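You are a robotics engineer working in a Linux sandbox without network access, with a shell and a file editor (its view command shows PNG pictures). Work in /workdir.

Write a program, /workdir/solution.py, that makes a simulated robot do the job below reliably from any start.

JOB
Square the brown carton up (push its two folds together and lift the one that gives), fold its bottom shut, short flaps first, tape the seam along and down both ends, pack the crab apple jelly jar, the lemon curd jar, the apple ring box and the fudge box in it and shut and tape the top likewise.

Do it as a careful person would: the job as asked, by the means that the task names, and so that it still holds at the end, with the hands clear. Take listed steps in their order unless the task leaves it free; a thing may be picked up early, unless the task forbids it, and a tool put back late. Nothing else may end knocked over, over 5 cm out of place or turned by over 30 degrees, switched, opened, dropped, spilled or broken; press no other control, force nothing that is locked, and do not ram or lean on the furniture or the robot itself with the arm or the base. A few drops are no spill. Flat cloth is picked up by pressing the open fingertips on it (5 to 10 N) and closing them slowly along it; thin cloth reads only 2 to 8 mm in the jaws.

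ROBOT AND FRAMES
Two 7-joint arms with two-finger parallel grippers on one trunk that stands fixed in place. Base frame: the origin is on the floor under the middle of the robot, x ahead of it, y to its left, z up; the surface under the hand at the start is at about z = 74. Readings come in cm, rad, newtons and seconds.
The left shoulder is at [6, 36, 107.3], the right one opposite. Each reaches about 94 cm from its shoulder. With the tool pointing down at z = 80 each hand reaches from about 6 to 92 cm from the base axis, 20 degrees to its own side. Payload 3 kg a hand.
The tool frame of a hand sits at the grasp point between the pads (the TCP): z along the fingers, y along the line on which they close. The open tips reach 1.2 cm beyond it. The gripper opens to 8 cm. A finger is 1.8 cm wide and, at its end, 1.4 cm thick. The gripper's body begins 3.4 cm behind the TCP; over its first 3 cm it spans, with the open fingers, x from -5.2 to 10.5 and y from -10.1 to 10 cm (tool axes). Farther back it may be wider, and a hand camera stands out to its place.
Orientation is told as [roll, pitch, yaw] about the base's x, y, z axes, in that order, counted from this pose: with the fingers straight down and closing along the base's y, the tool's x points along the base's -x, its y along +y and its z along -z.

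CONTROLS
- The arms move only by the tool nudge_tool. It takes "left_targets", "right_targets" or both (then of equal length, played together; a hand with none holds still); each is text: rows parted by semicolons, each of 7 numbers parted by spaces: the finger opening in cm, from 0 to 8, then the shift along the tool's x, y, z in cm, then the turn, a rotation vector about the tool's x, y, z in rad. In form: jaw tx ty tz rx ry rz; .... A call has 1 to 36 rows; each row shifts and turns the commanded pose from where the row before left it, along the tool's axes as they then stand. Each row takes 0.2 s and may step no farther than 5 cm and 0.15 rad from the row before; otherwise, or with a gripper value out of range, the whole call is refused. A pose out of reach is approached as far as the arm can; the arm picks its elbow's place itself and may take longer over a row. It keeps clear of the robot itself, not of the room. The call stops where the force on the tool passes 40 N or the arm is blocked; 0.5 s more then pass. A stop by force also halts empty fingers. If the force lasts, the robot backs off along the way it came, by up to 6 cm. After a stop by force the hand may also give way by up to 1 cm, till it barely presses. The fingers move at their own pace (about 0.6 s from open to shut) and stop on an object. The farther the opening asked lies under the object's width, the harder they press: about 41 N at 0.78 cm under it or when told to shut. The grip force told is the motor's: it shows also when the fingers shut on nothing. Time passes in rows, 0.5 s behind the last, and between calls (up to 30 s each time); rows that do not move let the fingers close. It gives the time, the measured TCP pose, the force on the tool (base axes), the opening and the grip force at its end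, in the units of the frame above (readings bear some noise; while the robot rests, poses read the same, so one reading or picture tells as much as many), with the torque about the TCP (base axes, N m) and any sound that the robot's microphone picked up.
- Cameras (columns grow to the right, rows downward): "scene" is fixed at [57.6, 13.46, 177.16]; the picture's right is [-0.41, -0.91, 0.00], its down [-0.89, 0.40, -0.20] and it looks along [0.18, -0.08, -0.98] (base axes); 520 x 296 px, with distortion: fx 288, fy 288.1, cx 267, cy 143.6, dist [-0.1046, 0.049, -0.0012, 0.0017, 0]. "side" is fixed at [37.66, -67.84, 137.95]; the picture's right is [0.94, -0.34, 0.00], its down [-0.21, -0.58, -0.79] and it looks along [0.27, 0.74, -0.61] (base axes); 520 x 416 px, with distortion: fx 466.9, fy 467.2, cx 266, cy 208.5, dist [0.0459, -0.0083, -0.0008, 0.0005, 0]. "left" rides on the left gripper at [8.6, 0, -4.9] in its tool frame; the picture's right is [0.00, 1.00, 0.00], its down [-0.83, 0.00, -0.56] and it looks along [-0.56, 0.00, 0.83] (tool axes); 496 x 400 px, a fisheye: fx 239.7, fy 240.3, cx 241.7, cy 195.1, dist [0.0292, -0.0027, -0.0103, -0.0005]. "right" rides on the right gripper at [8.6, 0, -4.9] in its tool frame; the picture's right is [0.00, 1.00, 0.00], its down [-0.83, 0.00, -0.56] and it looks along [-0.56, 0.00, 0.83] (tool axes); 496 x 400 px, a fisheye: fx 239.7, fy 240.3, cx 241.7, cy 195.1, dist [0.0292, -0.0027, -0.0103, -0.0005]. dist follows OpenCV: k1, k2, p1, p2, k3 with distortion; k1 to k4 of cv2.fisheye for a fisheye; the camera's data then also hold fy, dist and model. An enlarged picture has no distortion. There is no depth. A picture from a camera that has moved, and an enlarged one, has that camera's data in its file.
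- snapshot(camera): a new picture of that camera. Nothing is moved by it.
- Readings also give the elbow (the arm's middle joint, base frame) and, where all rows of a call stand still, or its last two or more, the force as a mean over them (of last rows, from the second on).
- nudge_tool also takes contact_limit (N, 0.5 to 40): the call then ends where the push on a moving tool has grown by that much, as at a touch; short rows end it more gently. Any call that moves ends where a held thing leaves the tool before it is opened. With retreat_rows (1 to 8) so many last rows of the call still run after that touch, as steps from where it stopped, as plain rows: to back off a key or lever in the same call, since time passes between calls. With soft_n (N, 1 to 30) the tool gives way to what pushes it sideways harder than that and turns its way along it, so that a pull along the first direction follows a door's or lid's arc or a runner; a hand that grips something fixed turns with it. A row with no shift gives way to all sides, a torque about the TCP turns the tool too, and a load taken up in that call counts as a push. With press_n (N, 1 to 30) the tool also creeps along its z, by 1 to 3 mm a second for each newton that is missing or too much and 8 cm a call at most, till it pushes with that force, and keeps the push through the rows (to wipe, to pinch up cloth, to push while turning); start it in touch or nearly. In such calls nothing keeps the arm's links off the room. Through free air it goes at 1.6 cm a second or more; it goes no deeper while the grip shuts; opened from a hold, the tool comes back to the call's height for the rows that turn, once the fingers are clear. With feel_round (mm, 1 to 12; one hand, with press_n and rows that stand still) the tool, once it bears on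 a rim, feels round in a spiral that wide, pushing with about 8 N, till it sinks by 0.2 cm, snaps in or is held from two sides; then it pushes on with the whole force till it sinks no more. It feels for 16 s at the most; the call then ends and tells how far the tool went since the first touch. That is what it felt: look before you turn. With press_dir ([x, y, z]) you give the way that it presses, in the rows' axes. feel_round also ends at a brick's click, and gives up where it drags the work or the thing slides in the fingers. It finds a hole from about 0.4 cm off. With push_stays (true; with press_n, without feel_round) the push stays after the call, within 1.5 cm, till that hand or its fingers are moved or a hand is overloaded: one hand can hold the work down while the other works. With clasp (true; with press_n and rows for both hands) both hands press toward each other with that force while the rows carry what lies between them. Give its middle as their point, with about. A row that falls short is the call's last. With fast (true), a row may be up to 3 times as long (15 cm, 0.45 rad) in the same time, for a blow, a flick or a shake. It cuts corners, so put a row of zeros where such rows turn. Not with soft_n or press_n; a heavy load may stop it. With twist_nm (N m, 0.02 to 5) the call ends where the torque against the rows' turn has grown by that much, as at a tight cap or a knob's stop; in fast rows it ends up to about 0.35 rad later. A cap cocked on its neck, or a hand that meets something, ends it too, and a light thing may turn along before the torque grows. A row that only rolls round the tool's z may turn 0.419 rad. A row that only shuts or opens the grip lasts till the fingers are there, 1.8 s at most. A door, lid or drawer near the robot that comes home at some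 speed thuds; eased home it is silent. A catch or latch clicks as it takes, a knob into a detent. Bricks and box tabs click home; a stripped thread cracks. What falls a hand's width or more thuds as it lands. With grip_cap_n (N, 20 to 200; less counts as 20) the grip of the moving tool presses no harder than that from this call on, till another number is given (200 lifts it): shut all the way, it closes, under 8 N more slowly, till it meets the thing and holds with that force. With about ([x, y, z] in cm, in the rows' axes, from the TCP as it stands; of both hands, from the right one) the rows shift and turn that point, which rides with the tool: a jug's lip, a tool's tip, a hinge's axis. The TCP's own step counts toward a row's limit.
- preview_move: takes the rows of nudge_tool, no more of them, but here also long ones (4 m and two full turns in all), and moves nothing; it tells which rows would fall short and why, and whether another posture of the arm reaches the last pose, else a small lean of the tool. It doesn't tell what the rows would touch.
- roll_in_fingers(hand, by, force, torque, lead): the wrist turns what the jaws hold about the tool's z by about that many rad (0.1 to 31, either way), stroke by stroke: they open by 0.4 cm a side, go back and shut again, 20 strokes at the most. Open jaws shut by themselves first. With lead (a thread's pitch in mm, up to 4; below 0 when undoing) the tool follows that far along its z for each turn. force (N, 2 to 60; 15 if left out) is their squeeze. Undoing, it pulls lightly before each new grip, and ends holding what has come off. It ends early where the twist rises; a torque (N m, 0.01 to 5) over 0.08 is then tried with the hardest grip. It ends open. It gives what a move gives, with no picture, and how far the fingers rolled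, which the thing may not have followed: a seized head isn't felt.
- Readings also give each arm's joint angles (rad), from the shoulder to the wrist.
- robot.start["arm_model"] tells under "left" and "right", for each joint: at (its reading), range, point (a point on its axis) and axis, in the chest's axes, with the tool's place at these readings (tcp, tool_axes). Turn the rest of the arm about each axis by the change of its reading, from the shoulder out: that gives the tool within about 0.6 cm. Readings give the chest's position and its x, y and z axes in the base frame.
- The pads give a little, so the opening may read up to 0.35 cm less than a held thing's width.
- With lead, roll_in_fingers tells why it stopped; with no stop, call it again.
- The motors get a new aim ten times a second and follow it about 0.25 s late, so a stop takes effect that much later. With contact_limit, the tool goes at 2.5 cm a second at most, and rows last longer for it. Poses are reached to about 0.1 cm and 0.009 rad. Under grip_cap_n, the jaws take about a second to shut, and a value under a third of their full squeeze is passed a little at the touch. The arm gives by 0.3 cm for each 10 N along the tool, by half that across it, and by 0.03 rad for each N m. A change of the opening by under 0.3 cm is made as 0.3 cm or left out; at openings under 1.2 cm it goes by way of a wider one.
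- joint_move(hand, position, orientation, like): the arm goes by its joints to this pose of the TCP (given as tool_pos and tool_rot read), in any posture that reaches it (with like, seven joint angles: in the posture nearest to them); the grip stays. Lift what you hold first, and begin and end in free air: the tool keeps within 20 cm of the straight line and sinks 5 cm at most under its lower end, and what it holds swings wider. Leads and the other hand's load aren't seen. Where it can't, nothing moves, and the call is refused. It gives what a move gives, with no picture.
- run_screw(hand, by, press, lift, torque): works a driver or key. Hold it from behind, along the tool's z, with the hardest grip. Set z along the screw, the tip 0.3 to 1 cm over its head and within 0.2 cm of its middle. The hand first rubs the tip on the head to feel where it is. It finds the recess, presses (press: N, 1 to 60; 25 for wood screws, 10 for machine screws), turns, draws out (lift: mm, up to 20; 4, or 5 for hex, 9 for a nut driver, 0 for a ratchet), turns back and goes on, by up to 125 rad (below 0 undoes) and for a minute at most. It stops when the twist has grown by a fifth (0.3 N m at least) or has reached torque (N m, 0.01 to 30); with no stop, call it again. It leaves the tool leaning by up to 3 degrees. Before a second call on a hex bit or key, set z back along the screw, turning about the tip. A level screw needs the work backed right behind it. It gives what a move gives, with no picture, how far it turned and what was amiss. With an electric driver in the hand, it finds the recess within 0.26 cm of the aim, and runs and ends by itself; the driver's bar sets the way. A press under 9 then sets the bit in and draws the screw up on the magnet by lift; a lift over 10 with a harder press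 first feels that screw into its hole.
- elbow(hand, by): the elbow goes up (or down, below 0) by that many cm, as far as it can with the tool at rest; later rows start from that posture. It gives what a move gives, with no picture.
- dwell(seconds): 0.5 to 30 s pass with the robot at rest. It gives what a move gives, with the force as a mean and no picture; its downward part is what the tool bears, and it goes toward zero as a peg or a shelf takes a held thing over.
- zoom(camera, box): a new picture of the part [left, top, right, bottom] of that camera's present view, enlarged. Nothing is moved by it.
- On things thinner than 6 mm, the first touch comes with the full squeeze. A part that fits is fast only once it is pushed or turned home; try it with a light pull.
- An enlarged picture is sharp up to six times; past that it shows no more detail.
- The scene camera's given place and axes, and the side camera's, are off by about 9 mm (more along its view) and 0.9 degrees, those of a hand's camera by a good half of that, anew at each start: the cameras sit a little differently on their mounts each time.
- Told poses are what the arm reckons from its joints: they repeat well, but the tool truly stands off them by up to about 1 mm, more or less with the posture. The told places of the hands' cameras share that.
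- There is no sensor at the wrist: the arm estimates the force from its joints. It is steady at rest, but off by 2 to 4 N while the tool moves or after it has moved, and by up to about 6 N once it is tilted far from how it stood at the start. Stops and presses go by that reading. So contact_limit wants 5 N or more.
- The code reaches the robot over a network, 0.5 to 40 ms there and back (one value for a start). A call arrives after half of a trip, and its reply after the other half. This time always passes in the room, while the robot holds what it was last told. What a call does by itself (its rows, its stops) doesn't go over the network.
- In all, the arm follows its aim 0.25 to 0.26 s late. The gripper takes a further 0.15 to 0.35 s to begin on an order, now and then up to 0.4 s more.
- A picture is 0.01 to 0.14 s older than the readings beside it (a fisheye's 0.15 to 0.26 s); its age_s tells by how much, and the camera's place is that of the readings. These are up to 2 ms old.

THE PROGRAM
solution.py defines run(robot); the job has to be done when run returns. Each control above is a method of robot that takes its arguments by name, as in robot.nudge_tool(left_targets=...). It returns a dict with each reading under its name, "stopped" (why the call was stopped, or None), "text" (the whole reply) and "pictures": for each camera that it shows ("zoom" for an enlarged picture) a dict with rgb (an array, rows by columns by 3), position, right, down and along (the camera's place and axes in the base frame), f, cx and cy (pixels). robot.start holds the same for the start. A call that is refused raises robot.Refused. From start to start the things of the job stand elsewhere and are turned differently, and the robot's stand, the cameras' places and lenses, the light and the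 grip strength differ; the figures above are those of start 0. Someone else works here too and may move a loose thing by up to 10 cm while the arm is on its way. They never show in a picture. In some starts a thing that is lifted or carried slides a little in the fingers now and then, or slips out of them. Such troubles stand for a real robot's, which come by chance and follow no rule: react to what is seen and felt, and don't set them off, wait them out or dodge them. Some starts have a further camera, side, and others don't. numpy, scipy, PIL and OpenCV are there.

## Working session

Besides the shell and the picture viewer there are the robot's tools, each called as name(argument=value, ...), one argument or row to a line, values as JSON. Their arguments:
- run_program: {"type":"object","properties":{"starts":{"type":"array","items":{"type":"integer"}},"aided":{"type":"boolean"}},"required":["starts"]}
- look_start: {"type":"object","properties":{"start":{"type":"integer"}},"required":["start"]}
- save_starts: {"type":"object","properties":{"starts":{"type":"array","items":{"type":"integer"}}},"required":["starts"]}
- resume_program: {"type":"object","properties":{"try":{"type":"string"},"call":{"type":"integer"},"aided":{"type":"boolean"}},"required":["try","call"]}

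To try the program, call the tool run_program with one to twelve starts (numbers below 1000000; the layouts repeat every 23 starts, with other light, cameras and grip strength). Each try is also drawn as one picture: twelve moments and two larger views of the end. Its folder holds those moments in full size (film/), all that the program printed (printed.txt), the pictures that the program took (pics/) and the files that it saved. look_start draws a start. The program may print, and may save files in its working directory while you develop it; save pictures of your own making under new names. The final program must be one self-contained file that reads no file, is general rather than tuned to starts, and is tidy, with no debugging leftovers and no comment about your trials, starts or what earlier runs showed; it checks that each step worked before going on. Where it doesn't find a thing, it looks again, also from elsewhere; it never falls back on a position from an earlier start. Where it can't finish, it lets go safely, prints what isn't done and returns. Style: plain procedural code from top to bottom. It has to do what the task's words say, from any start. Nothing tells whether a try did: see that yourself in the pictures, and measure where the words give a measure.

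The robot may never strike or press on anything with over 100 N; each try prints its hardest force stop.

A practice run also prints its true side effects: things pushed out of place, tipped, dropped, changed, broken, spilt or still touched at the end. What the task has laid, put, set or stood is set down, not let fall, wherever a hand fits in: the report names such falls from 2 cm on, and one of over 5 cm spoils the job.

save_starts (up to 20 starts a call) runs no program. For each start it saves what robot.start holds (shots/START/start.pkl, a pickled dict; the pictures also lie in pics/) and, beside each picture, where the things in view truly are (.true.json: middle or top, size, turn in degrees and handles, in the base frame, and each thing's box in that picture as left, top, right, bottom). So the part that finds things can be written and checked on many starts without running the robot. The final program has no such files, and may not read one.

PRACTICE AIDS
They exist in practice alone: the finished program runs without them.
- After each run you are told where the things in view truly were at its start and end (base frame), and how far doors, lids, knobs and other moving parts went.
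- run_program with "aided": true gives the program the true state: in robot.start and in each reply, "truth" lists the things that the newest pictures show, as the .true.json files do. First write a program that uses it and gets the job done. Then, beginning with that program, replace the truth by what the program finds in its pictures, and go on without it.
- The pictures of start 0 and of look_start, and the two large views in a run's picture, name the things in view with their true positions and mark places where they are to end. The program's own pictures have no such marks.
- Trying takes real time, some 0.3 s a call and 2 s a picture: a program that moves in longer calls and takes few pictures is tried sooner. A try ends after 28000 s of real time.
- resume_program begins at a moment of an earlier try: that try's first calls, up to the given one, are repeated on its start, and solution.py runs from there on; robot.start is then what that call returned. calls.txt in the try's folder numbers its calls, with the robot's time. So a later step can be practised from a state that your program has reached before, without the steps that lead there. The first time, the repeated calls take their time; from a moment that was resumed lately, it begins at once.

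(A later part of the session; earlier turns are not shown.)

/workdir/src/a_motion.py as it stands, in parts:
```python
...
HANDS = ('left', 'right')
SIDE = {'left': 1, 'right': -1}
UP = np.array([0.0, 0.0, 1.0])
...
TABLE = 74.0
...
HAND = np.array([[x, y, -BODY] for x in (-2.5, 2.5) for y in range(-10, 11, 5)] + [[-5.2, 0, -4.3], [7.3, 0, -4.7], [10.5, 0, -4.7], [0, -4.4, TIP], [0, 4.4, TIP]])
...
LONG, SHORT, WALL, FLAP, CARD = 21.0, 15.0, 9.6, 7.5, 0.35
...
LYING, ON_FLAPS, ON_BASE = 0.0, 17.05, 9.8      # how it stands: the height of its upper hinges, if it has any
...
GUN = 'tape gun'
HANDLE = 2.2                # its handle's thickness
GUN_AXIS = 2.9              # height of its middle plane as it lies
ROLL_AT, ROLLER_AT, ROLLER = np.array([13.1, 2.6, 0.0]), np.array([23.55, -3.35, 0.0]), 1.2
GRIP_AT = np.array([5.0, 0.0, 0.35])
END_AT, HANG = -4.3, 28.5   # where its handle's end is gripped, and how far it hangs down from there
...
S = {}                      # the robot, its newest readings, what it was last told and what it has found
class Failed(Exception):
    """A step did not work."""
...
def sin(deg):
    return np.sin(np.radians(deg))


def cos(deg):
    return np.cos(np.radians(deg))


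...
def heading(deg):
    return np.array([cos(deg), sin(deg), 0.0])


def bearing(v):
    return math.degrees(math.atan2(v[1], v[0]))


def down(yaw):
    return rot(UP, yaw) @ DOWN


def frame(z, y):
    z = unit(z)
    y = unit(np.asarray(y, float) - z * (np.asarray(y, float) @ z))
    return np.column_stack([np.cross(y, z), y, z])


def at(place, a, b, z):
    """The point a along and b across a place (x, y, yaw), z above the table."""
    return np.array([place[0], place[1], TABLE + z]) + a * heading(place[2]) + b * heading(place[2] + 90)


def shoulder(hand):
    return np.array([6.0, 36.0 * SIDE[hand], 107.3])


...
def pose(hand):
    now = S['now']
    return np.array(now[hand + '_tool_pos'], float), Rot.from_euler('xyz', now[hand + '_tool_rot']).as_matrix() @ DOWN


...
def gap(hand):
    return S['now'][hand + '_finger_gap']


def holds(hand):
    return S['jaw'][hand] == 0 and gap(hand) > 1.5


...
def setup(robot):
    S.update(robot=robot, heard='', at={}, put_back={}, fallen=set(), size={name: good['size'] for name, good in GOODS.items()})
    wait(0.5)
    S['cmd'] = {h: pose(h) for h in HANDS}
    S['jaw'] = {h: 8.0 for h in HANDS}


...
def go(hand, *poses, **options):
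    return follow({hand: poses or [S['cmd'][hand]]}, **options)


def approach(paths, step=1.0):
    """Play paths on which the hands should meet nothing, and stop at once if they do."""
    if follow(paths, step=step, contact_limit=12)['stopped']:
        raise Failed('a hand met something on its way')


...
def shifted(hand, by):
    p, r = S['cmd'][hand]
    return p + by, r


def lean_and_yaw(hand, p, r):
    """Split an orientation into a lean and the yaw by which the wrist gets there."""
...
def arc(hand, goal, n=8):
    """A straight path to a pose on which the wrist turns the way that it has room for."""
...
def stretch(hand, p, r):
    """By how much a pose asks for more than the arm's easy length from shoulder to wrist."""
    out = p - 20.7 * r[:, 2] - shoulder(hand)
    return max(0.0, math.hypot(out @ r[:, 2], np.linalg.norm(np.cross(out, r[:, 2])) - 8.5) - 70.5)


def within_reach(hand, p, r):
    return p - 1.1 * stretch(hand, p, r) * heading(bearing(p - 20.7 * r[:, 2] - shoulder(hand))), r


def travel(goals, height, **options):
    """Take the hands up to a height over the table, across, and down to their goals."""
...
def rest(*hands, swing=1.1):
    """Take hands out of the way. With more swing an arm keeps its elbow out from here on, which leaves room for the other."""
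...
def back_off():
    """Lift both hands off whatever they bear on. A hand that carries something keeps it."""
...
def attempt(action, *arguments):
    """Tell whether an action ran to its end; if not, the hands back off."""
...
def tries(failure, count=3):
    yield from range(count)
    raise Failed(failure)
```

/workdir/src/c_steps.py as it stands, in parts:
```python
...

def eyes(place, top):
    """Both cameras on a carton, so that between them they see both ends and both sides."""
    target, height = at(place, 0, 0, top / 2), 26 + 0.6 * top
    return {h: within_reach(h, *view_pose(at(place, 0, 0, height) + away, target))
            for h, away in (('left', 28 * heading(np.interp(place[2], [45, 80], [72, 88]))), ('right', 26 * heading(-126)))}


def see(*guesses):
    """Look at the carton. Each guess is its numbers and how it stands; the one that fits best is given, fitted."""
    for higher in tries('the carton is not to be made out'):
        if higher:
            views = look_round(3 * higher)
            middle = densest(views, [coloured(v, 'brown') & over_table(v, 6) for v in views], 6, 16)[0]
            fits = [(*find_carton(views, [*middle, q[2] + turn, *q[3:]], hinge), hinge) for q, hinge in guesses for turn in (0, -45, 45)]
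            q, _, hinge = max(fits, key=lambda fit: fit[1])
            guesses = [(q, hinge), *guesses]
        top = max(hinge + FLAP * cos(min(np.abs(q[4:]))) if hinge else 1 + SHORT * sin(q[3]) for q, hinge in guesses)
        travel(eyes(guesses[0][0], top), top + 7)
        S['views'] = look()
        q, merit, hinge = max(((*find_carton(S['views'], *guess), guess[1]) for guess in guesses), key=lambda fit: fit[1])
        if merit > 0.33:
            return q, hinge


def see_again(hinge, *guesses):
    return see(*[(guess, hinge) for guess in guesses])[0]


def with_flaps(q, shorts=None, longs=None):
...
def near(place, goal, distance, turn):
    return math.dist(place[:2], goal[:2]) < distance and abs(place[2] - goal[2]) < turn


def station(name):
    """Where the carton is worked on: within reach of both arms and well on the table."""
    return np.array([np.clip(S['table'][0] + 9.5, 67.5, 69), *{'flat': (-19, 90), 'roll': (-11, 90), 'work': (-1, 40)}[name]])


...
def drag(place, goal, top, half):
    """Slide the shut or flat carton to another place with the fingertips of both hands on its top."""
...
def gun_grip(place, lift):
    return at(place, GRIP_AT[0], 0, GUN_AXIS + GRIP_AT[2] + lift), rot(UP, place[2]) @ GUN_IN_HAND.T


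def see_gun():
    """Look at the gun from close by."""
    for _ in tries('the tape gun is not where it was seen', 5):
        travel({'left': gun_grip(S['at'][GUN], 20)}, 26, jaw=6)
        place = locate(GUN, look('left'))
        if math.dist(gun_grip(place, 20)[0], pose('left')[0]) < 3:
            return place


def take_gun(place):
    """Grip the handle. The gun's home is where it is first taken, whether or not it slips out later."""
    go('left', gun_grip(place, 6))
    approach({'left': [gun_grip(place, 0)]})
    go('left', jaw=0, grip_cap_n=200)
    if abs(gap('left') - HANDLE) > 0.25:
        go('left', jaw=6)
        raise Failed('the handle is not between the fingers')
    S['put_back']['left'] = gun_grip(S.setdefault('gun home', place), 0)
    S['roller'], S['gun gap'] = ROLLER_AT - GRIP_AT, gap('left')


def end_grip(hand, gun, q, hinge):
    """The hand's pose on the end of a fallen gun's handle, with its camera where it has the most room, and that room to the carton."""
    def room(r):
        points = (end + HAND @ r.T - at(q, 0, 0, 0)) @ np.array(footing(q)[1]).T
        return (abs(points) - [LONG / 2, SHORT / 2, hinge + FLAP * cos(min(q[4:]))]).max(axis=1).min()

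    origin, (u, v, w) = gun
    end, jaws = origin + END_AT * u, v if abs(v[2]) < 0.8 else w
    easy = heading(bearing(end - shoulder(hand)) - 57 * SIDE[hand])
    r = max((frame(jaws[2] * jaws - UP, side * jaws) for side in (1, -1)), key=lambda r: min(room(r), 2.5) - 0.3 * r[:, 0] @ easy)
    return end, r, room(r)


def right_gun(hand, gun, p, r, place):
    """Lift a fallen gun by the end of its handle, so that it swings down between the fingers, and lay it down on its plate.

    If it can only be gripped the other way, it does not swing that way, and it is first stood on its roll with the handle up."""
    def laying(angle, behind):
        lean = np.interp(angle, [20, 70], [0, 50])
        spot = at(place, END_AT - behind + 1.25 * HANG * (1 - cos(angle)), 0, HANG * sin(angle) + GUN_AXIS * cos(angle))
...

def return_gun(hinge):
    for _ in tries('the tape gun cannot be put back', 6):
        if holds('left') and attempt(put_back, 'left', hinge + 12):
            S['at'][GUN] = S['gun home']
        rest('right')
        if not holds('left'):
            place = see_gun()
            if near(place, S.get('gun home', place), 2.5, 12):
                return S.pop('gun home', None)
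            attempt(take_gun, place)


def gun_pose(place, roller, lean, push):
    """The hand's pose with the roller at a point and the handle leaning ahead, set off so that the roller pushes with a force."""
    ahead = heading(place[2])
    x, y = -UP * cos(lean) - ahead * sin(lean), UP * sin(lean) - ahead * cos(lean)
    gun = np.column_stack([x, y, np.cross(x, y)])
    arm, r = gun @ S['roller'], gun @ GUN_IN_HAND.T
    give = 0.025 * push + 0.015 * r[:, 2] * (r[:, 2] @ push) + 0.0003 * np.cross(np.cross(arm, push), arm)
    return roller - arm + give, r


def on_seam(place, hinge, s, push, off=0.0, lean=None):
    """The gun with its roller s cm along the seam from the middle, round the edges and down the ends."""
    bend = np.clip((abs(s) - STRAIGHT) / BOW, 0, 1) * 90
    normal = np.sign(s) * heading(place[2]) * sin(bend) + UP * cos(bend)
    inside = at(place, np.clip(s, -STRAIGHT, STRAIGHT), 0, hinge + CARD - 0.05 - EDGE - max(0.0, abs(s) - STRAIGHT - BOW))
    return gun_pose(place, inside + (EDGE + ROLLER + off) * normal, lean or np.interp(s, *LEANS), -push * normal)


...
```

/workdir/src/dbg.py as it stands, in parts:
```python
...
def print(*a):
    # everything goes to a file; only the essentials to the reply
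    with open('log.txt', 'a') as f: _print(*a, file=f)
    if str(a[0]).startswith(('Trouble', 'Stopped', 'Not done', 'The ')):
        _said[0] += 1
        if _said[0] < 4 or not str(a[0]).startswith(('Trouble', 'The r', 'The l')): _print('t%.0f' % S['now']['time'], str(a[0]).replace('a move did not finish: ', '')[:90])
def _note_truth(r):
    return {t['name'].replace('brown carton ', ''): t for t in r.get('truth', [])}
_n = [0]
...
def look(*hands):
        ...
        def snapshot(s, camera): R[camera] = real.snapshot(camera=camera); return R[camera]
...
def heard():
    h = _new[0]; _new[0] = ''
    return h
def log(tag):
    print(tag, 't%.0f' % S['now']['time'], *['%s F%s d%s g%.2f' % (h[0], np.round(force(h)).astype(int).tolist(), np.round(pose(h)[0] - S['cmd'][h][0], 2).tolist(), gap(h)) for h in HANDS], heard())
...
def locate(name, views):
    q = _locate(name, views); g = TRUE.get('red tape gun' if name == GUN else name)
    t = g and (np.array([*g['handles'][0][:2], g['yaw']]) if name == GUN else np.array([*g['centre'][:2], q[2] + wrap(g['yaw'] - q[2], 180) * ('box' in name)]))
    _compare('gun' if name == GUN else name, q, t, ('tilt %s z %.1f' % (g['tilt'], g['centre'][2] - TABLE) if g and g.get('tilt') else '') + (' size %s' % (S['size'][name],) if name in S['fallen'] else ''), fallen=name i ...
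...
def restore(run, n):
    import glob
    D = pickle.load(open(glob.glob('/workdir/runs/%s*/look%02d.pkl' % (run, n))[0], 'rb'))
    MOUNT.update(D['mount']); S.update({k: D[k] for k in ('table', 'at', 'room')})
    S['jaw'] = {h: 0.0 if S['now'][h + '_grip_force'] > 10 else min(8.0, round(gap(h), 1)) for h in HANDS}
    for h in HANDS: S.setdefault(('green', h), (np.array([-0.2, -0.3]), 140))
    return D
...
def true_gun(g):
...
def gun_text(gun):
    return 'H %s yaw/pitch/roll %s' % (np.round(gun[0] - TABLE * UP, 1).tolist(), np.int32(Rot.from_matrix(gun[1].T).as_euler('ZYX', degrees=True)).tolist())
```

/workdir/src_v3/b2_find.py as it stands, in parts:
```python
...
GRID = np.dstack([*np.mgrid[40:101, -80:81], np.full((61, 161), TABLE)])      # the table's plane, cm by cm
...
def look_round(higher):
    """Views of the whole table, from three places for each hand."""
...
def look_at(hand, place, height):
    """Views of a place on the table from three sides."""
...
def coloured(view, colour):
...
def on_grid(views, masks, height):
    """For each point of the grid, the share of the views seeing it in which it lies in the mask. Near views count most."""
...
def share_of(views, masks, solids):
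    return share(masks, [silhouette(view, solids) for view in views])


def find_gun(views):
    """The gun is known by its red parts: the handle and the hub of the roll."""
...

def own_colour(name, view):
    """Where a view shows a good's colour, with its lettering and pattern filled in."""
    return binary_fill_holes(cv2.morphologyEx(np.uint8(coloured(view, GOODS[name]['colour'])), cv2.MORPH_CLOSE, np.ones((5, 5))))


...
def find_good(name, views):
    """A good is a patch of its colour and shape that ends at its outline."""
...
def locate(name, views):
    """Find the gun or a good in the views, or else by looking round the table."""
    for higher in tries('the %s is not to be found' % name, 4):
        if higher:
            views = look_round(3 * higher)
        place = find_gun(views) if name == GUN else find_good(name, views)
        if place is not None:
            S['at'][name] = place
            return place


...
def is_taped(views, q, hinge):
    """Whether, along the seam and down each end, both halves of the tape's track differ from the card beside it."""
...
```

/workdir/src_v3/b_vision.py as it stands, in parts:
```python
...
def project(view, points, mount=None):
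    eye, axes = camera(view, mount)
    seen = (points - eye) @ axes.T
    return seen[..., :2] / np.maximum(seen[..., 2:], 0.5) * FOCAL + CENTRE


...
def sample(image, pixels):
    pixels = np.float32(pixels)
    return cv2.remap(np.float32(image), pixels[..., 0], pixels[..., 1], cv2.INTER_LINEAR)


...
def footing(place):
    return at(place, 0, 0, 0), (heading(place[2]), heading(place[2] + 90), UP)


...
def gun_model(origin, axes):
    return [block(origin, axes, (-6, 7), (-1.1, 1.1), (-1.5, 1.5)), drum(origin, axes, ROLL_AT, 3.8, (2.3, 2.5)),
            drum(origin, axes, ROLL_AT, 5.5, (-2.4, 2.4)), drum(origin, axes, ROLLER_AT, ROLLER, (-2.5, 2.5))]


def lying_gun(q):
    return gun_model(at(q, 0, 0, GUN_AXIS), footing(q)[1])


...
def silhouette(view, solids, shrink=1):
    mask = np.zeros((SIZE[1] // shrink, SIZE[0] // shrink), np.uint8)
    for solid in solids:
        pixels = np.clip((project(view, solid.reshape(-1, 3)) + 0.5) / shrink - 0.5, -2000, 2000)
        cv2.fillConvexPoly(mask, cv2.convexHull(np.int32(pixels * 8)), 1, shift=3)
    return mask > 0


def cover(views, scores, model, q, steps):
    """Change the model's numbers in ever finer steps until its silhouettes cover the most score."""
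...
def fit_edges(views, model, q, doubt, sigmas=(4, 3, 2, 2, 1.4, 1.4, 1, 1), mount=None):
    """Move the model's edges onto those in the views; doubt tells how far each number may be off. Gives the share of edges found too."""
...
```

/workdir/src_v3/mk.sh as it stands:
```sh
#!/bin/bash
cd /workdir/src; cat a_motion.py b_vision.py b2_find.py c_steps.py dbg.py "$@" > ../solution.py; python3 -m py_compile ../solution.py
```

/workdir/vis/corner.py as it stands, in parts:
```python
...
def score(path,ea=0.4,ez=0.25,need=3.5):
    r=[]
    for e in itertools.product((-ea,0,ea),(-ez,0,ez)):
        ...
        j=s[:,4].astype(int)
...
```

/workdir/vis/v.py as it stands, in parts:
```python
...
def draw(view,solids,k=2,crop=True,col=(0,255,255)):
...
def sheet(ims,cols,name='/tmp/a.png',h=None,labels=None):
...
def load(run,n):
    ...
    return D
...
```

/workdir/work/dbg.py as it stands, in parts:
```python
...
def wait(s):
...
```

View /tmp/a.png

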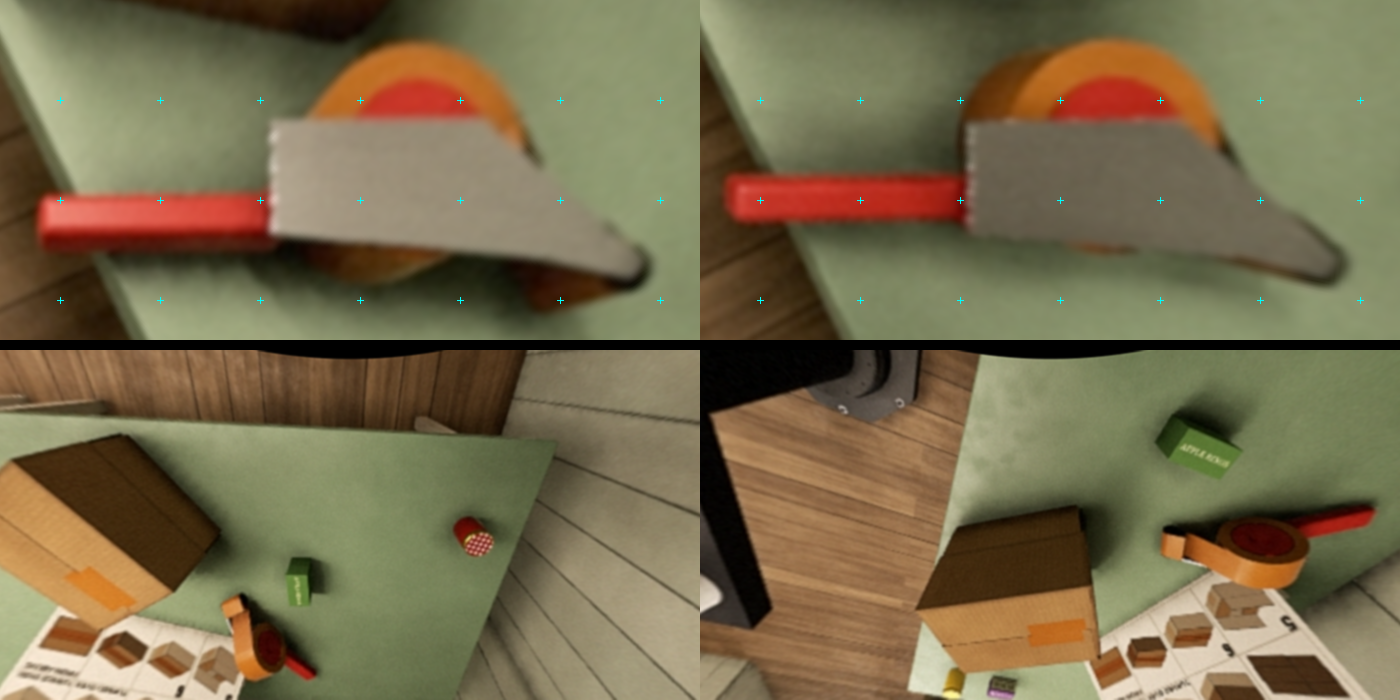

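```bash
cd /workdir; python3 - <<'E'
p='src/b_vision.py'; s=open(p).read()
s=s.replace('''def lying_gun(q):''','''def gun_frame(q):
    """The origin and axes of the gun in any attitude, from its place and its yaw, pitch and roll; or of many at once."""
    return q[..., :3], Rot.from_euler('ZYX', q[..., 3:], degrees=True).inv().as_matrix()


def fallen_gun(q):
    origin, axes = gun_frame(q)
    plate = [[[x, y, z] for x, y in ((5.4, -1.7), (24, -3.8), (16.3, 4), (5.4, 4))] for z in (-2.9, -2.6)]
    return gun_model(origin, axes) + [origin + np.array(plate) @ axes]


def lying_gun(q):''')
open(p,'w').write(s)
p='src/b2_find.py'; s=open(p).read()
s=s.replace('''def own_colour(name, view):''','''def find_fallen_gun(views):
    """Search among all attitudes for one in which the views show the handle red, the roll orange and no table within the gun."""
    def worth(many):
        origins, axes = gun_frame(many)
        total = 0
        for points, images in ((handle, reds), (rim, oranges), (np.vstack([rim, nose]), solids)):
            points = origins[:, None] + points @ axes
            total = total + np.mean([sample(image, project(v, points)) for v, image in zip(views, images)], axis=(0, 2))
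        return total

    handle = np.array([[x, y, z] for x in (-5.5, -2, 1.5, 5) for y, z in ((0.6, 1), (-0.6, -1))])
    rim = np.array([ROLL_AT + 4.7 * heading(angle) + z * UP for angle in range(0, 360, 60) for z in (-2, 2)])
    nose = ROLLER_AT + [[x, y, z] for x, y in ((0, 0), (-3.5, 3.5)) for z in (-2, 2)]
    reds, oranges, solids = ([cv2.GaussianBlur(np.float32(mask(v)), (0, 0), 2) for v in views] for mask in (
        lambda v: coloured(v, 'red'), lambda v: coloured(v, 'orange') / 2, lambda v: ~coloured(v, 'table') - coloured(v, 'brown') / 2))
    heights = np.arange(2, 26, 1.5)
    redness = np.array([on_grid(views, reds, height) for height in heights]).ravel()
    spots = np.array([GRID + height * UP for height in heights]).reshape(-1, 3)[np.argsort(-redness)[:600]]
    chance, found = np.random.default_rng(0), []
    for roll in (0, 90, 180, 270):
        many = np.hstack([chance.choice(spots, 20000), chance.uniform([0, -25, roll - 20], [360, 60, roll + 20], (20000, 3))])
        for spread in (1, 0.7, 0.5, 0.35, 0.25, 0.15, 0):
            many = many[np.argsort(-worth(many))[:150]].repeat(30, axis=0) + spread * chance.normal(0, [1, 1, 1, 7, 7, 12], (4500, 6))
        found.append(many[0])
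    print(np.round(np.c_[found, worth(np.array(found))], 2))  # DEV
    q, _ = fit_edges(views, fallen_gun, found[worth(np.array(found)).argmax()], [0.5, 0.5, 0.5, 3, 3, 6])
    print(_, share_of(views, [red > 0.5 for red in reds], fallen_gun(q)[:1]))  # DEV
    return q if share_of(views, [red > 0.5 for red in reds], fallen_gun(q)[:1]) > 0.45 else None


def own_colour(name, view):''')
open(p,'w').write(s)
E
cat > vis/t29.py <<'E'
from v import *
exec(open('/workdir/src/dbg.py').read().split('GUN_STATE = False')[1])
ims=[]
quiet='-q' in sys.argv
_p=print
if quiet: print=lambda *a: None
for a in sys.argv[1:]:
    if a=='-q': continue
    run,ns=a.split(':'); Ds=[load(run,int(n)) for n in ns.split(',')]
    views=sum((D['views'] for D in Ds),[]); T={}
    for D in Ds: T.update(D['truth'])
    t0=time.time(); q=find_fallen_gun(views); g=T.get('red tape gun')
    _p(a,'%.1fs'%(time.time()-t0),None if q is None else gun_text(gun_frame(q)),'| true',g and gun_text(true_gun(g)))
    if q is not None:
        v=max(views,key=lambda v: silhouette(v,fallen_gun(q)).sum()); ims.append(draw(v,fallen_gun(q)))
if ims: sheet(ims,4,h=260)
E
cd vis; python3 t29.py 073_start130:1,2,3 073_start130:4,5,6 074_start130:1,2,3 067_start115:41,42,43 072_start130:1,2,3 072_start131:1,2,3
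```

```text
[[ 55.4   15.91  75.5   21.13   6.05  63.45   1.28]
 [ 55.19  16.01  76.36  25.95  -5.9  150.15   1.39]
 [ 55.06  15.8   76.4   27.75  -6.71 190.08   1.41]
 [ 54.92  16.29  76.08  28.13  -5.62 205.73   1.39]]
0.47563973588097264 0.5769380599922088
073_start130:1,2,3 2.3s H [55.4, 16.2, 1.9] yaw/pitch/roll [25, -4, 178] | true H [55.3, 16.2, 1.9] yaw/pitch/roll [26, -4, 178]
[[ 56.77  16.78  75.82  15.87  12.91  56.19   1.88]
 [ 55.14  16.36  76.18  24.48   0.77 154.89   1.97]
 [ 55.12  16.34  76.39  25.12  -2.91 181.87   2.04]
 [ 55.31  16.27  76.69  24.51   0.06 196.23   2.01]]
0.7176715193833761 0.8343520782396088
073_start130:4,5,6 1.2s H [55.3, 16.3, 2.1] yaw/pitch/roll [25, -4, 179] | true H [55.3, 16.2, 1.9] yaw/pitch/roll [26, -4, 178]
[[100.71  17.09  75.22 342.22  37.84  45.04   1.44]
 [101.56  18.42  77.58 340.74  40.28 146.73   1.47]
 [101.54  18.28  77.37 341.38  39.22 148.98   1.47]
 [101.34  18.46  77.12 348.46  30.   200.64   1.43]]
0.2178328755712873 0.36609336609336607
074_start130:1,2,3 2.3s None | true None
[[ 71.44  12.48  89.62  85.72  47.56  57.42   1.65]
 [ 71.01  12.77  89.82  84.19  52.25  85.26   1.67]
 [ 70.69  13.43  90.1   84.33  46.59 246.68   1.73]
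 [ 70.93  13.19  90.14  87.07  47.22 268.78   1.76]]
0.5481401410305018 0.7510307058027198
067_start115:41,42,43 2.0s H [70.7, 13.3, 16.4] yaw/pitch/roll [87, 50, -91] | true H [70.7, 12.5, 16.8] yaw/pitch/roll [87, 48, -90]
[[ 62.72  41.71  76.43 352.78   4.36  -6.88   1.17]
 [ 62.98  42.09  75.97 354.95   4.5   54.87   1.13]
 [ 62.87  42.2   76.21  13.12  12.64 158.03   1.13]
 [ 63.11  41.55  76.38 354.47   4.39 336.66   1.15]]
0.5795034478352222 0.8458229567579806
072_start130:1,2,3 2.3s H [62.3, 41.9, 2.5] yaw/pitch/roll [-7, 1, -9] | true H [61.6, 41.2, 2.9] yaw/pitch/roll [-8, 0, 0]
[[ 72.25  49.41  76.64  11.76   5.93 -19.75   1.01]
 [ 72.16  49.68  76.37  18.55  18.88 102.04   1.01]
 [ 72.17  49.75  76.64  22.71   8.72 243.28   1.  ]
 [ 72.3   49.7   76.86  17.03   6.17 270.01   1.02]]
0.46877920023049424 0.7764161220043573
072_start131:1,2,3 2.3s H [71.8, 49.8, 2.7] yaw/pitch/roll [16, 3, -89] | true None
```

```bash
cd /workdir; python3 - <<'E'
p='src/b2_find.py'; s=open(p).read()
a=s.index('def find_fallen_gun'); b=s.index('def own_colour')
s=s[:a]+'''def find_fallen_gun(views):
    """Search among all places and attitudes for the red handle with the roll at its end, then for the side on which the gun lies."""
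    def worth(many):
        origins, axes = gun_frame(many)
        return sum(sample(image, project(view, origins[:, None] + points @ axes)).mean(axis=1)
                   for points, images in ((handle, reds), (roll, scores)) for view, image in zip(views, images))

    handle = np.array([[x, y, z] for x in (-5.5, -2, 1.5, 5) for y, z in ((0.6, 1), (-0.6, -1))])
    roll = np.array([ROLL_AT + 4.7 * heading(angle) + z * UP for angle in range(0, 360, 90) for z in (-2, 2)])
    red = [coloured(v, 'red') for v in views]
    reds = [cv2.GaussianBlur(np.float32(mask), (0, 0), 2) for mask in red]
    scores = [np.where(mask | coloured(v, 'orange'), 1.0, -1.0 * coloured(v, 'table')) for v, mask in zip(views, red)]
    heights = np.arange(2, 26, 1.5)
    redness = np.ravel([on_grid(views, red, height) for height in heights])
    spots = np.reshape([GRID + height * UP for height in heights], (-1, 3))[np.argsort(-redness)[:600]]
    chance = np.random.default_rng(0)
    many = np.hstack([chance.choice(spots, 30000), chance.uniform([0, -25, 0], [360, 60, 360], (30000, 3))])
    for spread in (1, 0.7, 0.5, 0.35, 0.25, 0.15, 0):
        many = many[np.argsort(-worth(many))[:200]].repeat(30, axis=0) + spread * chance.normal(0, [1, 1, 1, 7, 7, 20], (6000, 6))
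    fits = [fit_edges(views, fallen_gun, cover(views, scores, fallen_gun, [*many[0, :5], side], [1, 1, 1, 4, 4, 10])[0], [0.5, 0.5, 0.5, 3, 3, 6])
            for side in (0, 90, 180, 270)]
    for q, found in fits: print(np.round(q, 1), round(found, 2), round(share_of(views, red, fallen_gun(q)[:1]), 2), sum(score[silhouette(v, fallen_gun(q))].sum() for v, score in zip(views, scores)))  # DEV
    q, found = max(fits, key=lambda fit: fit[1])
    return q if found > 0.35 and share_of(views, red, fallen_gun(q)[:1]) > 0.45 else None


'''+s[b:]
open(p,'w').write(s)
E
cd vis; python3 t29.py 073_start130:1,2,3 073_start130:4,5,6 074_start130:1,2,3 067_start115:41,42,43 072_start130:1,2,3 072_start131:1,2,3
```

```text
[55.1 15.7 75.3  1.4 18.9 22.8] 0.19 0.43 6015.0
[ 55.1  16.2  75.4  20.2   1.8 124.2] 0.25 0.51 8216.0
[ 55.4  16.2  75.9  24.9  -4.4 178.2] 0.47 0.58 9179.0
[ 55.3  16.3  76.   12.5   0.8 274.5] 0.21 0.47 4482.0
073_start130:1,2,3 2.1s H [55.4, 16.2, 1.9] yaw/pitch/roll [24, -4, 178] | true H [55.3, 16.2, 1.9] yaw/pitch/roll [26, -4, 178]
[55.5 16.1 75.8  8.9  8.1 47.5] 0.32 0.64 6176.0
[ 55.1  16.3  75.6  19.3   4.3 124.8] 0.34 0.73 8786.0
[ 55.3  16.3  76.1  25.2  -4.3 178.9] 0.72 0.84 9501.0
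[ 55.3  16.3  76.2  25.1  -4.  179. ] 0.72 0.84 9506.0
073_start130:4,5,6 1.2s H [55.3, 16.3, 2.1] yaw/pitch/roll [25, -4, 178] | true H [55.3, 16.2, 1.9] yaw/pitch/roll [26, -4, 178]
[103.4  15.8  79.4 333.9  52.1  -9.1] 0.38 0.05 7498.0
[102.4  19.5  78.5 317.4  52.2  95.2] 0.28 0.29 9154.0
[103.   16.4  79.8 347.8  54.  181. ] 0.31 0.07 8411.0
[104.7  21.3  78.3 304.5  30.6 267. ] 0.26 0.21 9826.0
074_start130:1,2,3 2.1s None | true None
[70.6 12.7 90.9 70.  69.9 64.1] 0.4 0.79 28943.0
[70.8 12.4 90.4 87.2 62.7 87.9] 0.4 0.75 29325.0
[ 70.7  12.7  90.9  87.8  50.5 268.3] 0.59 0.83 32472.0
[ 70.7  12.7  91.   87.9  50.3 268.8] 0.59 0.83 32471.0
067_start115:41,42,43 1.8s H [70.7, 12.7, 17.0] yaw/pitch/roll [87, 50, -91] | true H [70.7, 12.5, 16.8] yaw/pitch/roll [87, 48, -90]
[61.9 41.9 76.3 -8.7 -0.8 -1.4] 0.69 0.89 11215.0
[ 62.   42.3  76.3 -10.4  -1.   89.8] 0.48 0.83 9639.0
[ 62.7  42.   76.2   3.9   7.4 139.2] 0.46 0.76 9965.0
[ 62.1  42.6  76.   -9.   -2.6 323.9] 0.49 0.76 9091.0
072_start130:1,2,3 1.9s H [61.9, 41.9, 2.3] yaw/pitch/roll [-8, 0, -1] | true H [61.6, 41.2, 2.9] yaw/pitch/roll [-8, 0, 0]
[71.7 49.5 76.9  9.8  0.4 -3.2] 0.53 0.8 8490.0
[71.9 49.6 76.8  9.8  0.9 -7.1] 0.56 0.79 8355.0
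[ 71.9  49.6  76.5  22.1   7.2 143.5] 0.47 0.75 6717.0
[ 71.6  49.8  76.9  12.6  -4.  270. ] 0.43 0.72 5059.0
072_start131:1,2,3 1.9s H [71.9, 49.6, 2.8] yaw/pitch/roll [9, 0, -7] | true None
```

```bash
cd /workdir; python3 - <<'E'
p='src/b_vision.py'; s=open(p).read()
s=s.replace('''    """The origin and axes of the gun in any attitude, from its place and its yaw, pitch and roll; or of many at once."""
    return q[..., :3], Rot.from_euler('ZYX', q[..., 3:], degrees=True).inv().as_matrix()''','''    """The origin and axes of the gun in any attitude, from its place, height, pitch and roll; or of many at once."""
    return q[..., [0, 1, 3]] + TABLE * UP, Rot.from_euler('ZYX', q[..., [2, 4, 5]], degrees=True).inv().as_matrix()''')
open(p,'w').write(s)
p='src/b2_find.py'; s=open(p).read()
a=s.index('    heights = np.arange(2, 26, 1.5)'); b=s.index('def own_colour')
s=s[:a]+'''    heights, steps, chance = np.arange(2, 26, 1.5), np.array([1, 1, 5, 1, 5, 15]), np.random.default_rng(0)
    redness = np.array([on_grid(views, red, height) for height in heights])
    level, *cell = np.unravel_index(chance.choice(np.argsort(-redness, axis=None)[:600], 30000), redness.shape)
    many = chance.uniform([0, 0, -180, 0, -25, 0], [0, 0, 180, 0, 60, 360], (30000, 6))
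    many[:, :2], many[:, 3] = GRID[tuple(cell)][:, :2], heights[level]
    for spread in (1.2, 0.8, 0.6, 0.4, 0.3, 0.2, 0):
        many = many[np.argsort(-worth(many))[:200]].repeat(30, axis=0) + chance.normal(0, spread * steps, (6000, 6))
    fits = []
    for side in (0, 90, 180, 270):
        q, covered = cover(views, scores, fallen_gun, [*many[0, :5], side], steps)
        q, found = fit_edges(views, fallen_gun, q, steps / 2)
        print('   side', np.round(q, 1), round(found, 2), round(share_of(views, red, fallen_gun(q)[:1]), 2), covered)  # DEV
        if found > 0.35 and share_of(views, red, fallen_gun(q)[:1]) > 0.45:
            fits.append((found * covered, q))
    return max(fits, key=lambda fit: fit[0])[1] if fits else None


'''+s[b:]
s=s.replace('''        place = find_gun(views) if name == GUN else find_good(name, views)
''','''        place = find_good(name, views) if name != GUN else find_fallen_gun(views) if name in S['fallen'] else find_gun(views)
''')
s=s.replace('''        if higher:
            views = look_round(3 * higher)
        place = find_good''','''        if higher:
            views = look_round(3 * higher)
        if higher > 1 and name in S['at']:
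            S['fallen'].add(name)
        place = find_good''')
open(p,'w').write(s)

p='src/c_steps.py'; s=open(p).read()
s=s.replace('''        if merit > 0.33:
            return q, hinge''','''        if merit > 0.33:
            S['carton'] = q
            return q, hinge''')
s=s.replace('''        top = max(hinge + FLAP * cos(min(np.abs(q[4:]))) if hinge else 1 + SHORT * sin(q[3]) for q, hinge in guesses)
''','''        top = max(top_of(*guess) for guess in guesses)
''')
s=s.replace('''def eyes(place, top):''','''def top_of(q, hinge):
    return hinge + FLAP * cos(min(np.abs(q[4:]))) if hinge else 1 + SHORT * sin(q[3])


def eyes(place, top):''')
a=s.index('def see_gun():'); b=s.index('def gun_pose(')
s=s[:a]+'''def see_gun():
    """Look at the gun from close by."""
    for _ in tries('the tape gun is not where it was seen', 5):
        if GUN in S['fallen']:
            raise Failed('the tape gun does not lie on its plate')
        travel({'left': gun_grip(S['at'][GUN], 20)}, 26, jaw=6)
        place = locate(GUN, look('left'))
        if math.dist(gun_grip(place, 20)[0], pose('left')[0]) < 3 and GUN not in S['fallen']:
            return place


def take_gun(place):
    """Grip the handle. The gun's home is where it is first taken, whether or not it slips out later."""
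    go('left', gun_grip(place, 6))
    S['put_back']['left'] = gun_grip(S.setdefault('gun home', place), 0)
    S['fallen'].add(GUN)
    approach({'left': [gun_grip(place, 0)]})
    go('left', jaw=0, grip_cap_n=200)
    if abs(gap('left') - HANDLE) > 0.25:
        go('left', jaw=6)
        raise Failed('the handle is not between the fingers')
    S['roller'], S['gun gap'] = ROLLER_AT - GRIP_AT, gap('left')


def end_grip(hand, gun, q, hinge):
    """The hand's pose on the end of a fallen gun's handle, and its distance from the carton."""
    def room(r):
        points = (end + HAND @ r.T - at(q, 0, 0, 0)) @ np.transpose(footing(q)[1])
        return (abs(points) - [LONG / 2, SHORT / 2, top_of(q, hinge)]).max(axis=1).min()

    origin, (x, y, z) = gun_frame(gun)
    end, jaws = origin + END_AT * x, y if abs(y[2]) < 0.8 else z
    easy = heading(bearing(end - shoulder(hand)) - 57 * SIDE[hand])
    r = max((frame(jaws[2] * jaws - UP, side * jaws) for side in (1, -1)), key=lambda r: min(room(r), 2.5) - 0.3 * r[:, 0] @ easy)
    return end, r, room(r)


def right_gun(hand, gun, p, r, place, height):
    """Lift a fallen gun by its handle's end, so that it swings down between the fingers, and lay it on its plate at a place.

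    If it can only be gripped across the other way, it is first stood on its roll with the handle up."""
    def laying(angle, behind):
        lean = np.interp(angle, [20, 70], [0, 50])
        spot = at(place, END_AT - behind + 1.25 * HANG * (1 - cos(angle)), 0, HANG * sin(angle) + GUN_AXIS * cos(angle))
        return within_reach(hand, spot, frame(sin(lean) * heading(place[2]) - cos(lean) * UP, sides.sum() * heading(place[2] + 90)))

    sides, upright = gun_frame(gun)[1][1:] @ r[:, 1], down(lean_and_yaw(hand, p, r)[1])
    last = 0 if abs(sides[0]) > 0.5 else 38
    travel({hand: (p - 7 * r[:, 2], r)}, 32, jaw=6)
    approach({hand: [(p, r)]})
    go(hand, jaw=0, grip_cap_n=20)
    log('end grip')
    if not holds(hand):
        raise Failed('the handle is not between the fingers')
    S['put_back'][hand] = laying(70, 5)
    go(hand, within_reach(hand, at([*p[:2], 0], 0, 0, height + HANG), upright), step=1.5)
    glog('hanging', place, 0)
    travel({hand: laying(80, 5)}, height + HANG, step=2.5, turn=0.1)
    glog('tilted', place, 0)
    go(hand, *[laying(angle, 5) for angle in np.linspace(80, last, 12)], laying(last, 0), step=1.5)
    glog('laid', place, 0)
    go(hand, jaw=6)
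    go(hand, shifted(hand, 12 * UP))
    S['at'][GUN] = place


def fetch_gun(home, hinge):
    """Find a gun that may have fallen and bring it a step nearer home. The right hand passes it to the left; the carton makes way."""
    last = S['at'][GUN]
    gun = locate(GUN, look_at('left' if last[1] > -20 else 'right', last, 38))
    if gun_frame(gun)[1][2, 2] > 0.97 and gun[3] < 4.5 and near(gun, home, 10, 25):
        S['at'][GUN] = gun[:3]
        S['fallen'].remove(GUN)
    elif math.dist(gun[:2], last[:2]) < 12:
        q = see_again(hinge, S['carton'], with_flaps(S['carton'], 90, 90))
        hand = min(HANDS, key=lambda h: max(1.0, stretch(h, *end_grip(h, gun, q, hinge)[:2])))
        p, r, room = end_grip(hand, gun, q, hinge)
        print('fetch', hand, 'room %.1f stretch %.1f' % (room, stretch(hand, p, r)))
        if stretch(hand, p, r) > 2:
            raise Failed('the tape gun is out of reach')
        aside = station('roll') + [0, -4 if p[1] > q[1] and hand == 'left' else 23, 0]
        rest()
        if (room < 1.5 or hand == 'right') and not near(q, aside, 3, 10):
            drag(q, aside, hinge + 0.45, 9)
            see_again(hinge, [*aside, *q[3:]], q)
        elif hand == 'left':
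            right_gun(hand, gun, p, r, home, 4 + (top_of(q, hinge) if min(p[1], gun[1] + 15 * sin(gun[2])) < q[1] + 12 else 6))
        else:
            right_gun(hand, gun, p, r, station('roll') + [-5, -5, -100], 4 + max(gun[3], 6))


def return_gun(hinge):
    """Put the gun back, from wherever it may have fallen."""
    home = S.get('gun home', S['at'][GUN])
    for _ in tries('the tape gun cannot be put back', 12):
        if holds('left') and attempt(put_back, 'left', hinge + 12):
            S['at'][GUN] = home
            S['fallen'].discard(GUN)
        attempt(put_back, 'right')
        rest('right')
        if holds('left'):
            continue
        if GUN in S['fallen']:
            attempt(fetch_gun, home, hinge)
        elif near(see_gun(), home, 2.5, 12):
            return S.pop('gun home', None)
        else:
            attempt(take_gun, S['at'][GUN])


'''+s[b:]
s=s.replace('''        return_gun(hinge)
        rest('left')
        q = see_again(hinge, with_flaps(q, 90, 90), q)
        if S['whole'] and min(q[4:]) > 80 and is_taped(S['views'], q, hinge):
            return q
''','''        returned = attempt(return_gun, hinge)
        rest('left')
        q = see_again(hinge, with_flaps(S['carton'], 90, 90), S['carton'])
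        if S['whole'] and min(q[4:]) > 80 and is_taped(S['views'], q, hinge):
            return q
        if not returned:
            raise Failed('the tape gun is not at hand')
''')
open(p,'w').write(s)
p='src/dbg.py'; s=open(p).read()
s=s.replace('''    t = g and (np.array([*g['handles'][0][:2], g['yaw']])''','''    if len(q) == 6:
        print('look %d t%.0f fallen gun' % (_n[0], S['now']['time']), gun_text(gun_frame(q)), '| true', ALL.get('red tape gun') and gun_text(true_gun(ALL['red tape gun'])), heard()); return q
    t = g and (np.array([*g['handles'][0][:2], g['yaw']])''')
open(p,'w').write(s)
E
cat > src/t13.py <<'E'

def glog(tag, q, hinge):
    g = _note_truth(S['robot'].snapshot(camera='left')).get('red tape gun')
    print(tag, g and gun_text(true_gun(g)), 'TCP', np.round(pose('left')[0] - TABLE * UP, 1).tolist(), 'g%.2f' % gap('left'), heard())

def run(robot):
    setup(robot); D = restore('072_start130', 14)
    hinge, q, home = ON_FLAPS, np.array([67.8, -0.7, 35.0, -2.6, 87.3, 51.5, 88.2, 52.0]), S['at'][GUN]
    S['roller'], S['carton'], S['put_back']['left'] = ROLLER_AT - GRIP_AT, q, gun_grip(home, 0)
    S['fallen'].add(GUN)
    for n, part in enumerate(PARTS):
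        try:
            S['gun home'] = home; q = S['carton']
            if not holds('left'):
                if not near(q, station('work'), 4, 12):
                    attempt(drag, q, station('work'), hinge + 0.45, 9); q = see_again(hinge, [*station('work'), *q[3:]], q)
                rest('left', swing=0.1); rest('right'); take_gun(see_gun()); go('left', shifted('left', 3 * UP), step=1.0)
            go('left', (np.array([*S['cmd']['left'][0][:2], TABLE + hinge + 12]), S['cmd']['left'][1]))
            go('left', *arc('left', on_seam(q, hinge, 3, 0, 4 if n == 0 else 9, 20), 20)[:round(part * 20)], step=3.5, turn=0.12)
            go('left', jaw=6); wait(1.5); back_off()
            print('==== drop', n, part); ALL.clear()
            return_gun(hinge)
        except Failed as e:
            print('Stopped', e); break
PARTS = (0.7, 0.35, 0.6, 0.45, 0.25, 0.8, 0.5, 0.9)
E
src/mk.sh t13.py; cd vis;  python3 t29.py -q 073_start130:1,2,3 073_start130:4,5,6 074_start130:1,2,3 067_start115:41,42,43 072_start130:1,2,3 072_start131:1,2,3
```

```text
   side [53.5 15.7  3.9  1.7 10.4 39.5] 0.2 0.42 1537.25
   side [ 55.1  16.3  19.7   1.4   2.8 128.9] 0.24 0.5 2120.25
   side [ 55.4  16.2  24.4   1.8  -3.5 176.9] 0.45 0.58 2395.5
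   side [ 55.2  16.2  10.5   2.    0.2 289.7] 0.22 0.45 1157.75
073_start130:1,2,3 2.0s H [55.4, 16.2, 1.8] yaw/pitch/roll [24, -3, 176] | true H [55.3, 16.2, 1.9] yaw/pitch/roll [26, -4, 178]
   side [55.3 16.2  8.4  1.7  6.1 44.7] 0.32 0.63 1597.0
   side [ 55.4  15.9  24.6   1.3  -1.6 138.6] 0.37 0.8 2198.75
   side [ 55.3  16.3  25.1   2.   -4.6 178.6] 0.72 0.83 2408.75
   side [ 55.3  16.3  24.9   2.2  -3.6 178.7] 0.71 0.83 2369.0
073_start130:4,5,6 1.2s H [55.3, 16.3, 2.0] yaw/pitch/roll [25, -4, 178] | true H [55.3, 16.2, 1.9] yaw/pitch/roll [26, -4, 178]
   side [ 97.9  16.7 -18.2   2.8  19.6 -30.1] 0.26 0.22 2585.5
   side [ 98.4  17.2   0.4   2.6  29.4 162.4] 0.28 0.39 2758.75
   side [ 95.4  14.7  13.1   3.2  23.1 162.6] 0.25 0.16 3131.0
   side [ 97.6  16.3 -15.3   2.1  15.4 322.5] 0.24 0.19 2588.0
074_start130:1,2,3 2.3s None | true None
   side [70.6 12.1 80.9 16.4 67.3 79.1] 0.41 0.75 7557.0
   side [70.8 12.3 86.2 16.3 63.6 85.9] 0.4 0.75 7411.25
   side [ 70.5  13.1  86.8  17.1  52.2 267.8] 0.56 0.82 7924.25
   side [ 70.7  12.7  87.8  16.9  50.4 268.3] 0.58 0.83 8201.25
067_start115:41,42,43 1.8s H [70.7, 12.7, 16.9] yaw/pitch/roll [87, 50, -91] | true H [70.7, 12.5, 16.8] yaw/pitch/roll [87, 48, -90]
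   side [61.9 41.9 -8.8  2.2 -1.  -1.3] 0.69 0.89 2814.25
   side [ 62.   42.3 -11.6   2.3  -2.6  89.6] 0.47 0.82 2503.25
   side [ 62.7  42.    3.7   2.2   8.1 137. ] 0.45 0.76 2525.75
   side [ 61.9  41.9  -8.9   2.2  -1.  358.7] 0.69 0.89 2808.5
072_start130:1,2,3 1.8s H [61.9, 41.9, 2.2] yaw/pitch/roll [-8, -1, -1] | true H [61.6, 41.2, 2.9] yaw/pitch/roll [-8, 0, 0]
   side [ 72.   49.4  12.    2.9   2.9 -12.6] 0.58 0.78 2182.0
   side [71.7 49.6  9.3  2.8  0.2 -4.6] 0.55 0.79 2177.75
   side [ 71.9  49.8  20.5   2.4   5.7 144. ] 0.47 0.75 1695.5
   side [ 71.5  49.7  12.3   2.9  -4.5 272.9] 0.43 0.73 1298.5
072_start131:1,2,3 1.8s H [72.0, 49.4, 2.9] yaw/pitch/roll [12, 2, -12] | true None
```

resume_program(
  try="072_start130",
  call=147,
  aided=true,
)

```text
start 130: the program ran to its end; ended at 1057 s after 504 calls; force stops 0; side effects: parcel gun on the floor; picture: runs/075_start130/film.png
truly, at the start (base frame, cm): crab apple jelly jar middle [67.2, 23.6, 77.1], turned 135.0 degrees; brown carton inside top [63.2, 5.1, 81.8], turned -89.0 degrees; lemon curd jar middle [65.3, -22.9, 77.1], turned 74.0 degrees; apple ring box middle [80.9, 26.3, 77.0], turned 2.0 degrees; fudge box middle [68.0, -36.1, 76.0], turned -109.0 degrees; brown carton left bottom flap middle [59.1, 8.0, 74.8], turned to 0.0 degrees (shut 90.0, open 0.0); brown carton right bottom flap middle [59.5, -13.0, 74.4], turned to -0.0 degrees (shut 90.0, open 0.0); brown carton left wall middle [67.4, 8.2, 74.8], turned to 2.0 degrees (shut 90.0, open 0.0); brown carton back bottom flap middle [59.1, -10.0, 75.1], turned to 0.0 degrees (shut 90.0, open 0.0); brown carton back wall middle [67.7, -9.8, 75.1], turned to 178.0 degrees (shut 90.0, open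 0.0); brown carton front bottom flap middle [58.8, 5.0, 74.2], turned to 0.0 degrees (shut 90.0, open 0.0); red tape gun middle [71.1, 41.5, 76.9], turned -9.0 degrees; brown carton back top flap middle [76.3, -9.7, 75.1], turned to 0.0 degrees (shut 90.0, open 0.0); brown carton left top flap middle [75.6, 8.3, 74.8], turned to 0.0 degrees (shut 90.0, open 0.0); brown carton front top flap middle [76.0, 5.3, 74.2], turned to 0.0 degrees (shut 90.0, open 0.0)
truly, at the end (base frame, cm): brown carton middle [63.2, 5.2, 86.4], turned -147.0 degrees; crab apple jelly jar middle [68.6, 59.9, 77.1], turned 175.0 degrees; brown carton inside top [67.3, -1.2, 90.6], turned -147.0 degrees; lemon curd jar middle [65.0, -50.0, 77.1], turned 51.0 degrees; apple ring box middle [80.4, 32.7, 77.0], turned -67.0 degrees; fudge box middle [78.0, -50.0, 76.0], turned 180.0 degrees; brown carton right bottom flap middle [61.4, -5.1, 91.0], turned to 88.0 degrees (shut 90.0, open 0.0); brown carton back bottom flap middle [69.6, -5.3, 93.5], turned to 52.6 degrees (shut 90.0, open 0.0); brown carton right wall middle [58.2, -7.1, 86.4], turned to 88.8 degrees (shut 90.0, open 0.0); brown carton back wall middle [71.2, -7.9, 86.4], turned to 91.2 degrees (shut 90.0, open 0.0); brown carton front bottom flap middle [64.8, 2.7, 93.5], turned to 52.7 degrees (shut 90.0, open 0.0); brown carton right top flap middle [58.2, -7.1, 78.2], turned to -0.0 degrees (shut 90.0, open 0.0); brown carton left bottom flap middle [72.9, 2.5, 91.0], turned to 88.0 degrees (shut 90.0, open 0.0); brown carton back top flap middle [71.2, -7.8, 77.8], turned to 1.1 degrees (shut 90.0, open 0.0)
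truly, parts that move: brown carton left bottom flap turns from 90 (shut) to 0 (open) degrees: 0 at the start, 0 to 89.7 on the way, 88 at the end; brown carton right bottom flap turns from 90 (shut) to 0 (open) degrees: -0 at the start, -0 to 89.7 on the way, 88 at the end; brown carton left wall turns from 90 (shut) to 0 (open) degrees: 2 at the start, 2 to 88.8 on the way, 88.8 at the end; brown carton back bottom flap turns from 90 (shut) to 0 (open) degrees: 0 at the start, 0 to 89.9 on the way, 52.6 at the end; brown carton back wall turns from 90 (shut) to 0 (open) degrees: 178 at the start, 91.2 to 178 on the way, 91.2 at the end; brown carton front bottom flap turns from 90 (shut) to 0 (open) degrees: 0 at the start, 0 to 89.7 on the way, 52.7 at the end; brown carton back top flap turns from 90 (shut) to 0 (open) degrees: 0 at the start, 0 to 1.2 on the way, 1.1 at the end; brown carton left top flap turns from 90 (shut) to 0 (open) degrees: 0 at the start, 0 to 0 on the way, 0 at the end
t433 Trouble: the handle is not between the fingers
t484 Trouble: the handle is not between the fingers
t545 Trouble: the tape gun is not to be found
t1057 Stopped
```

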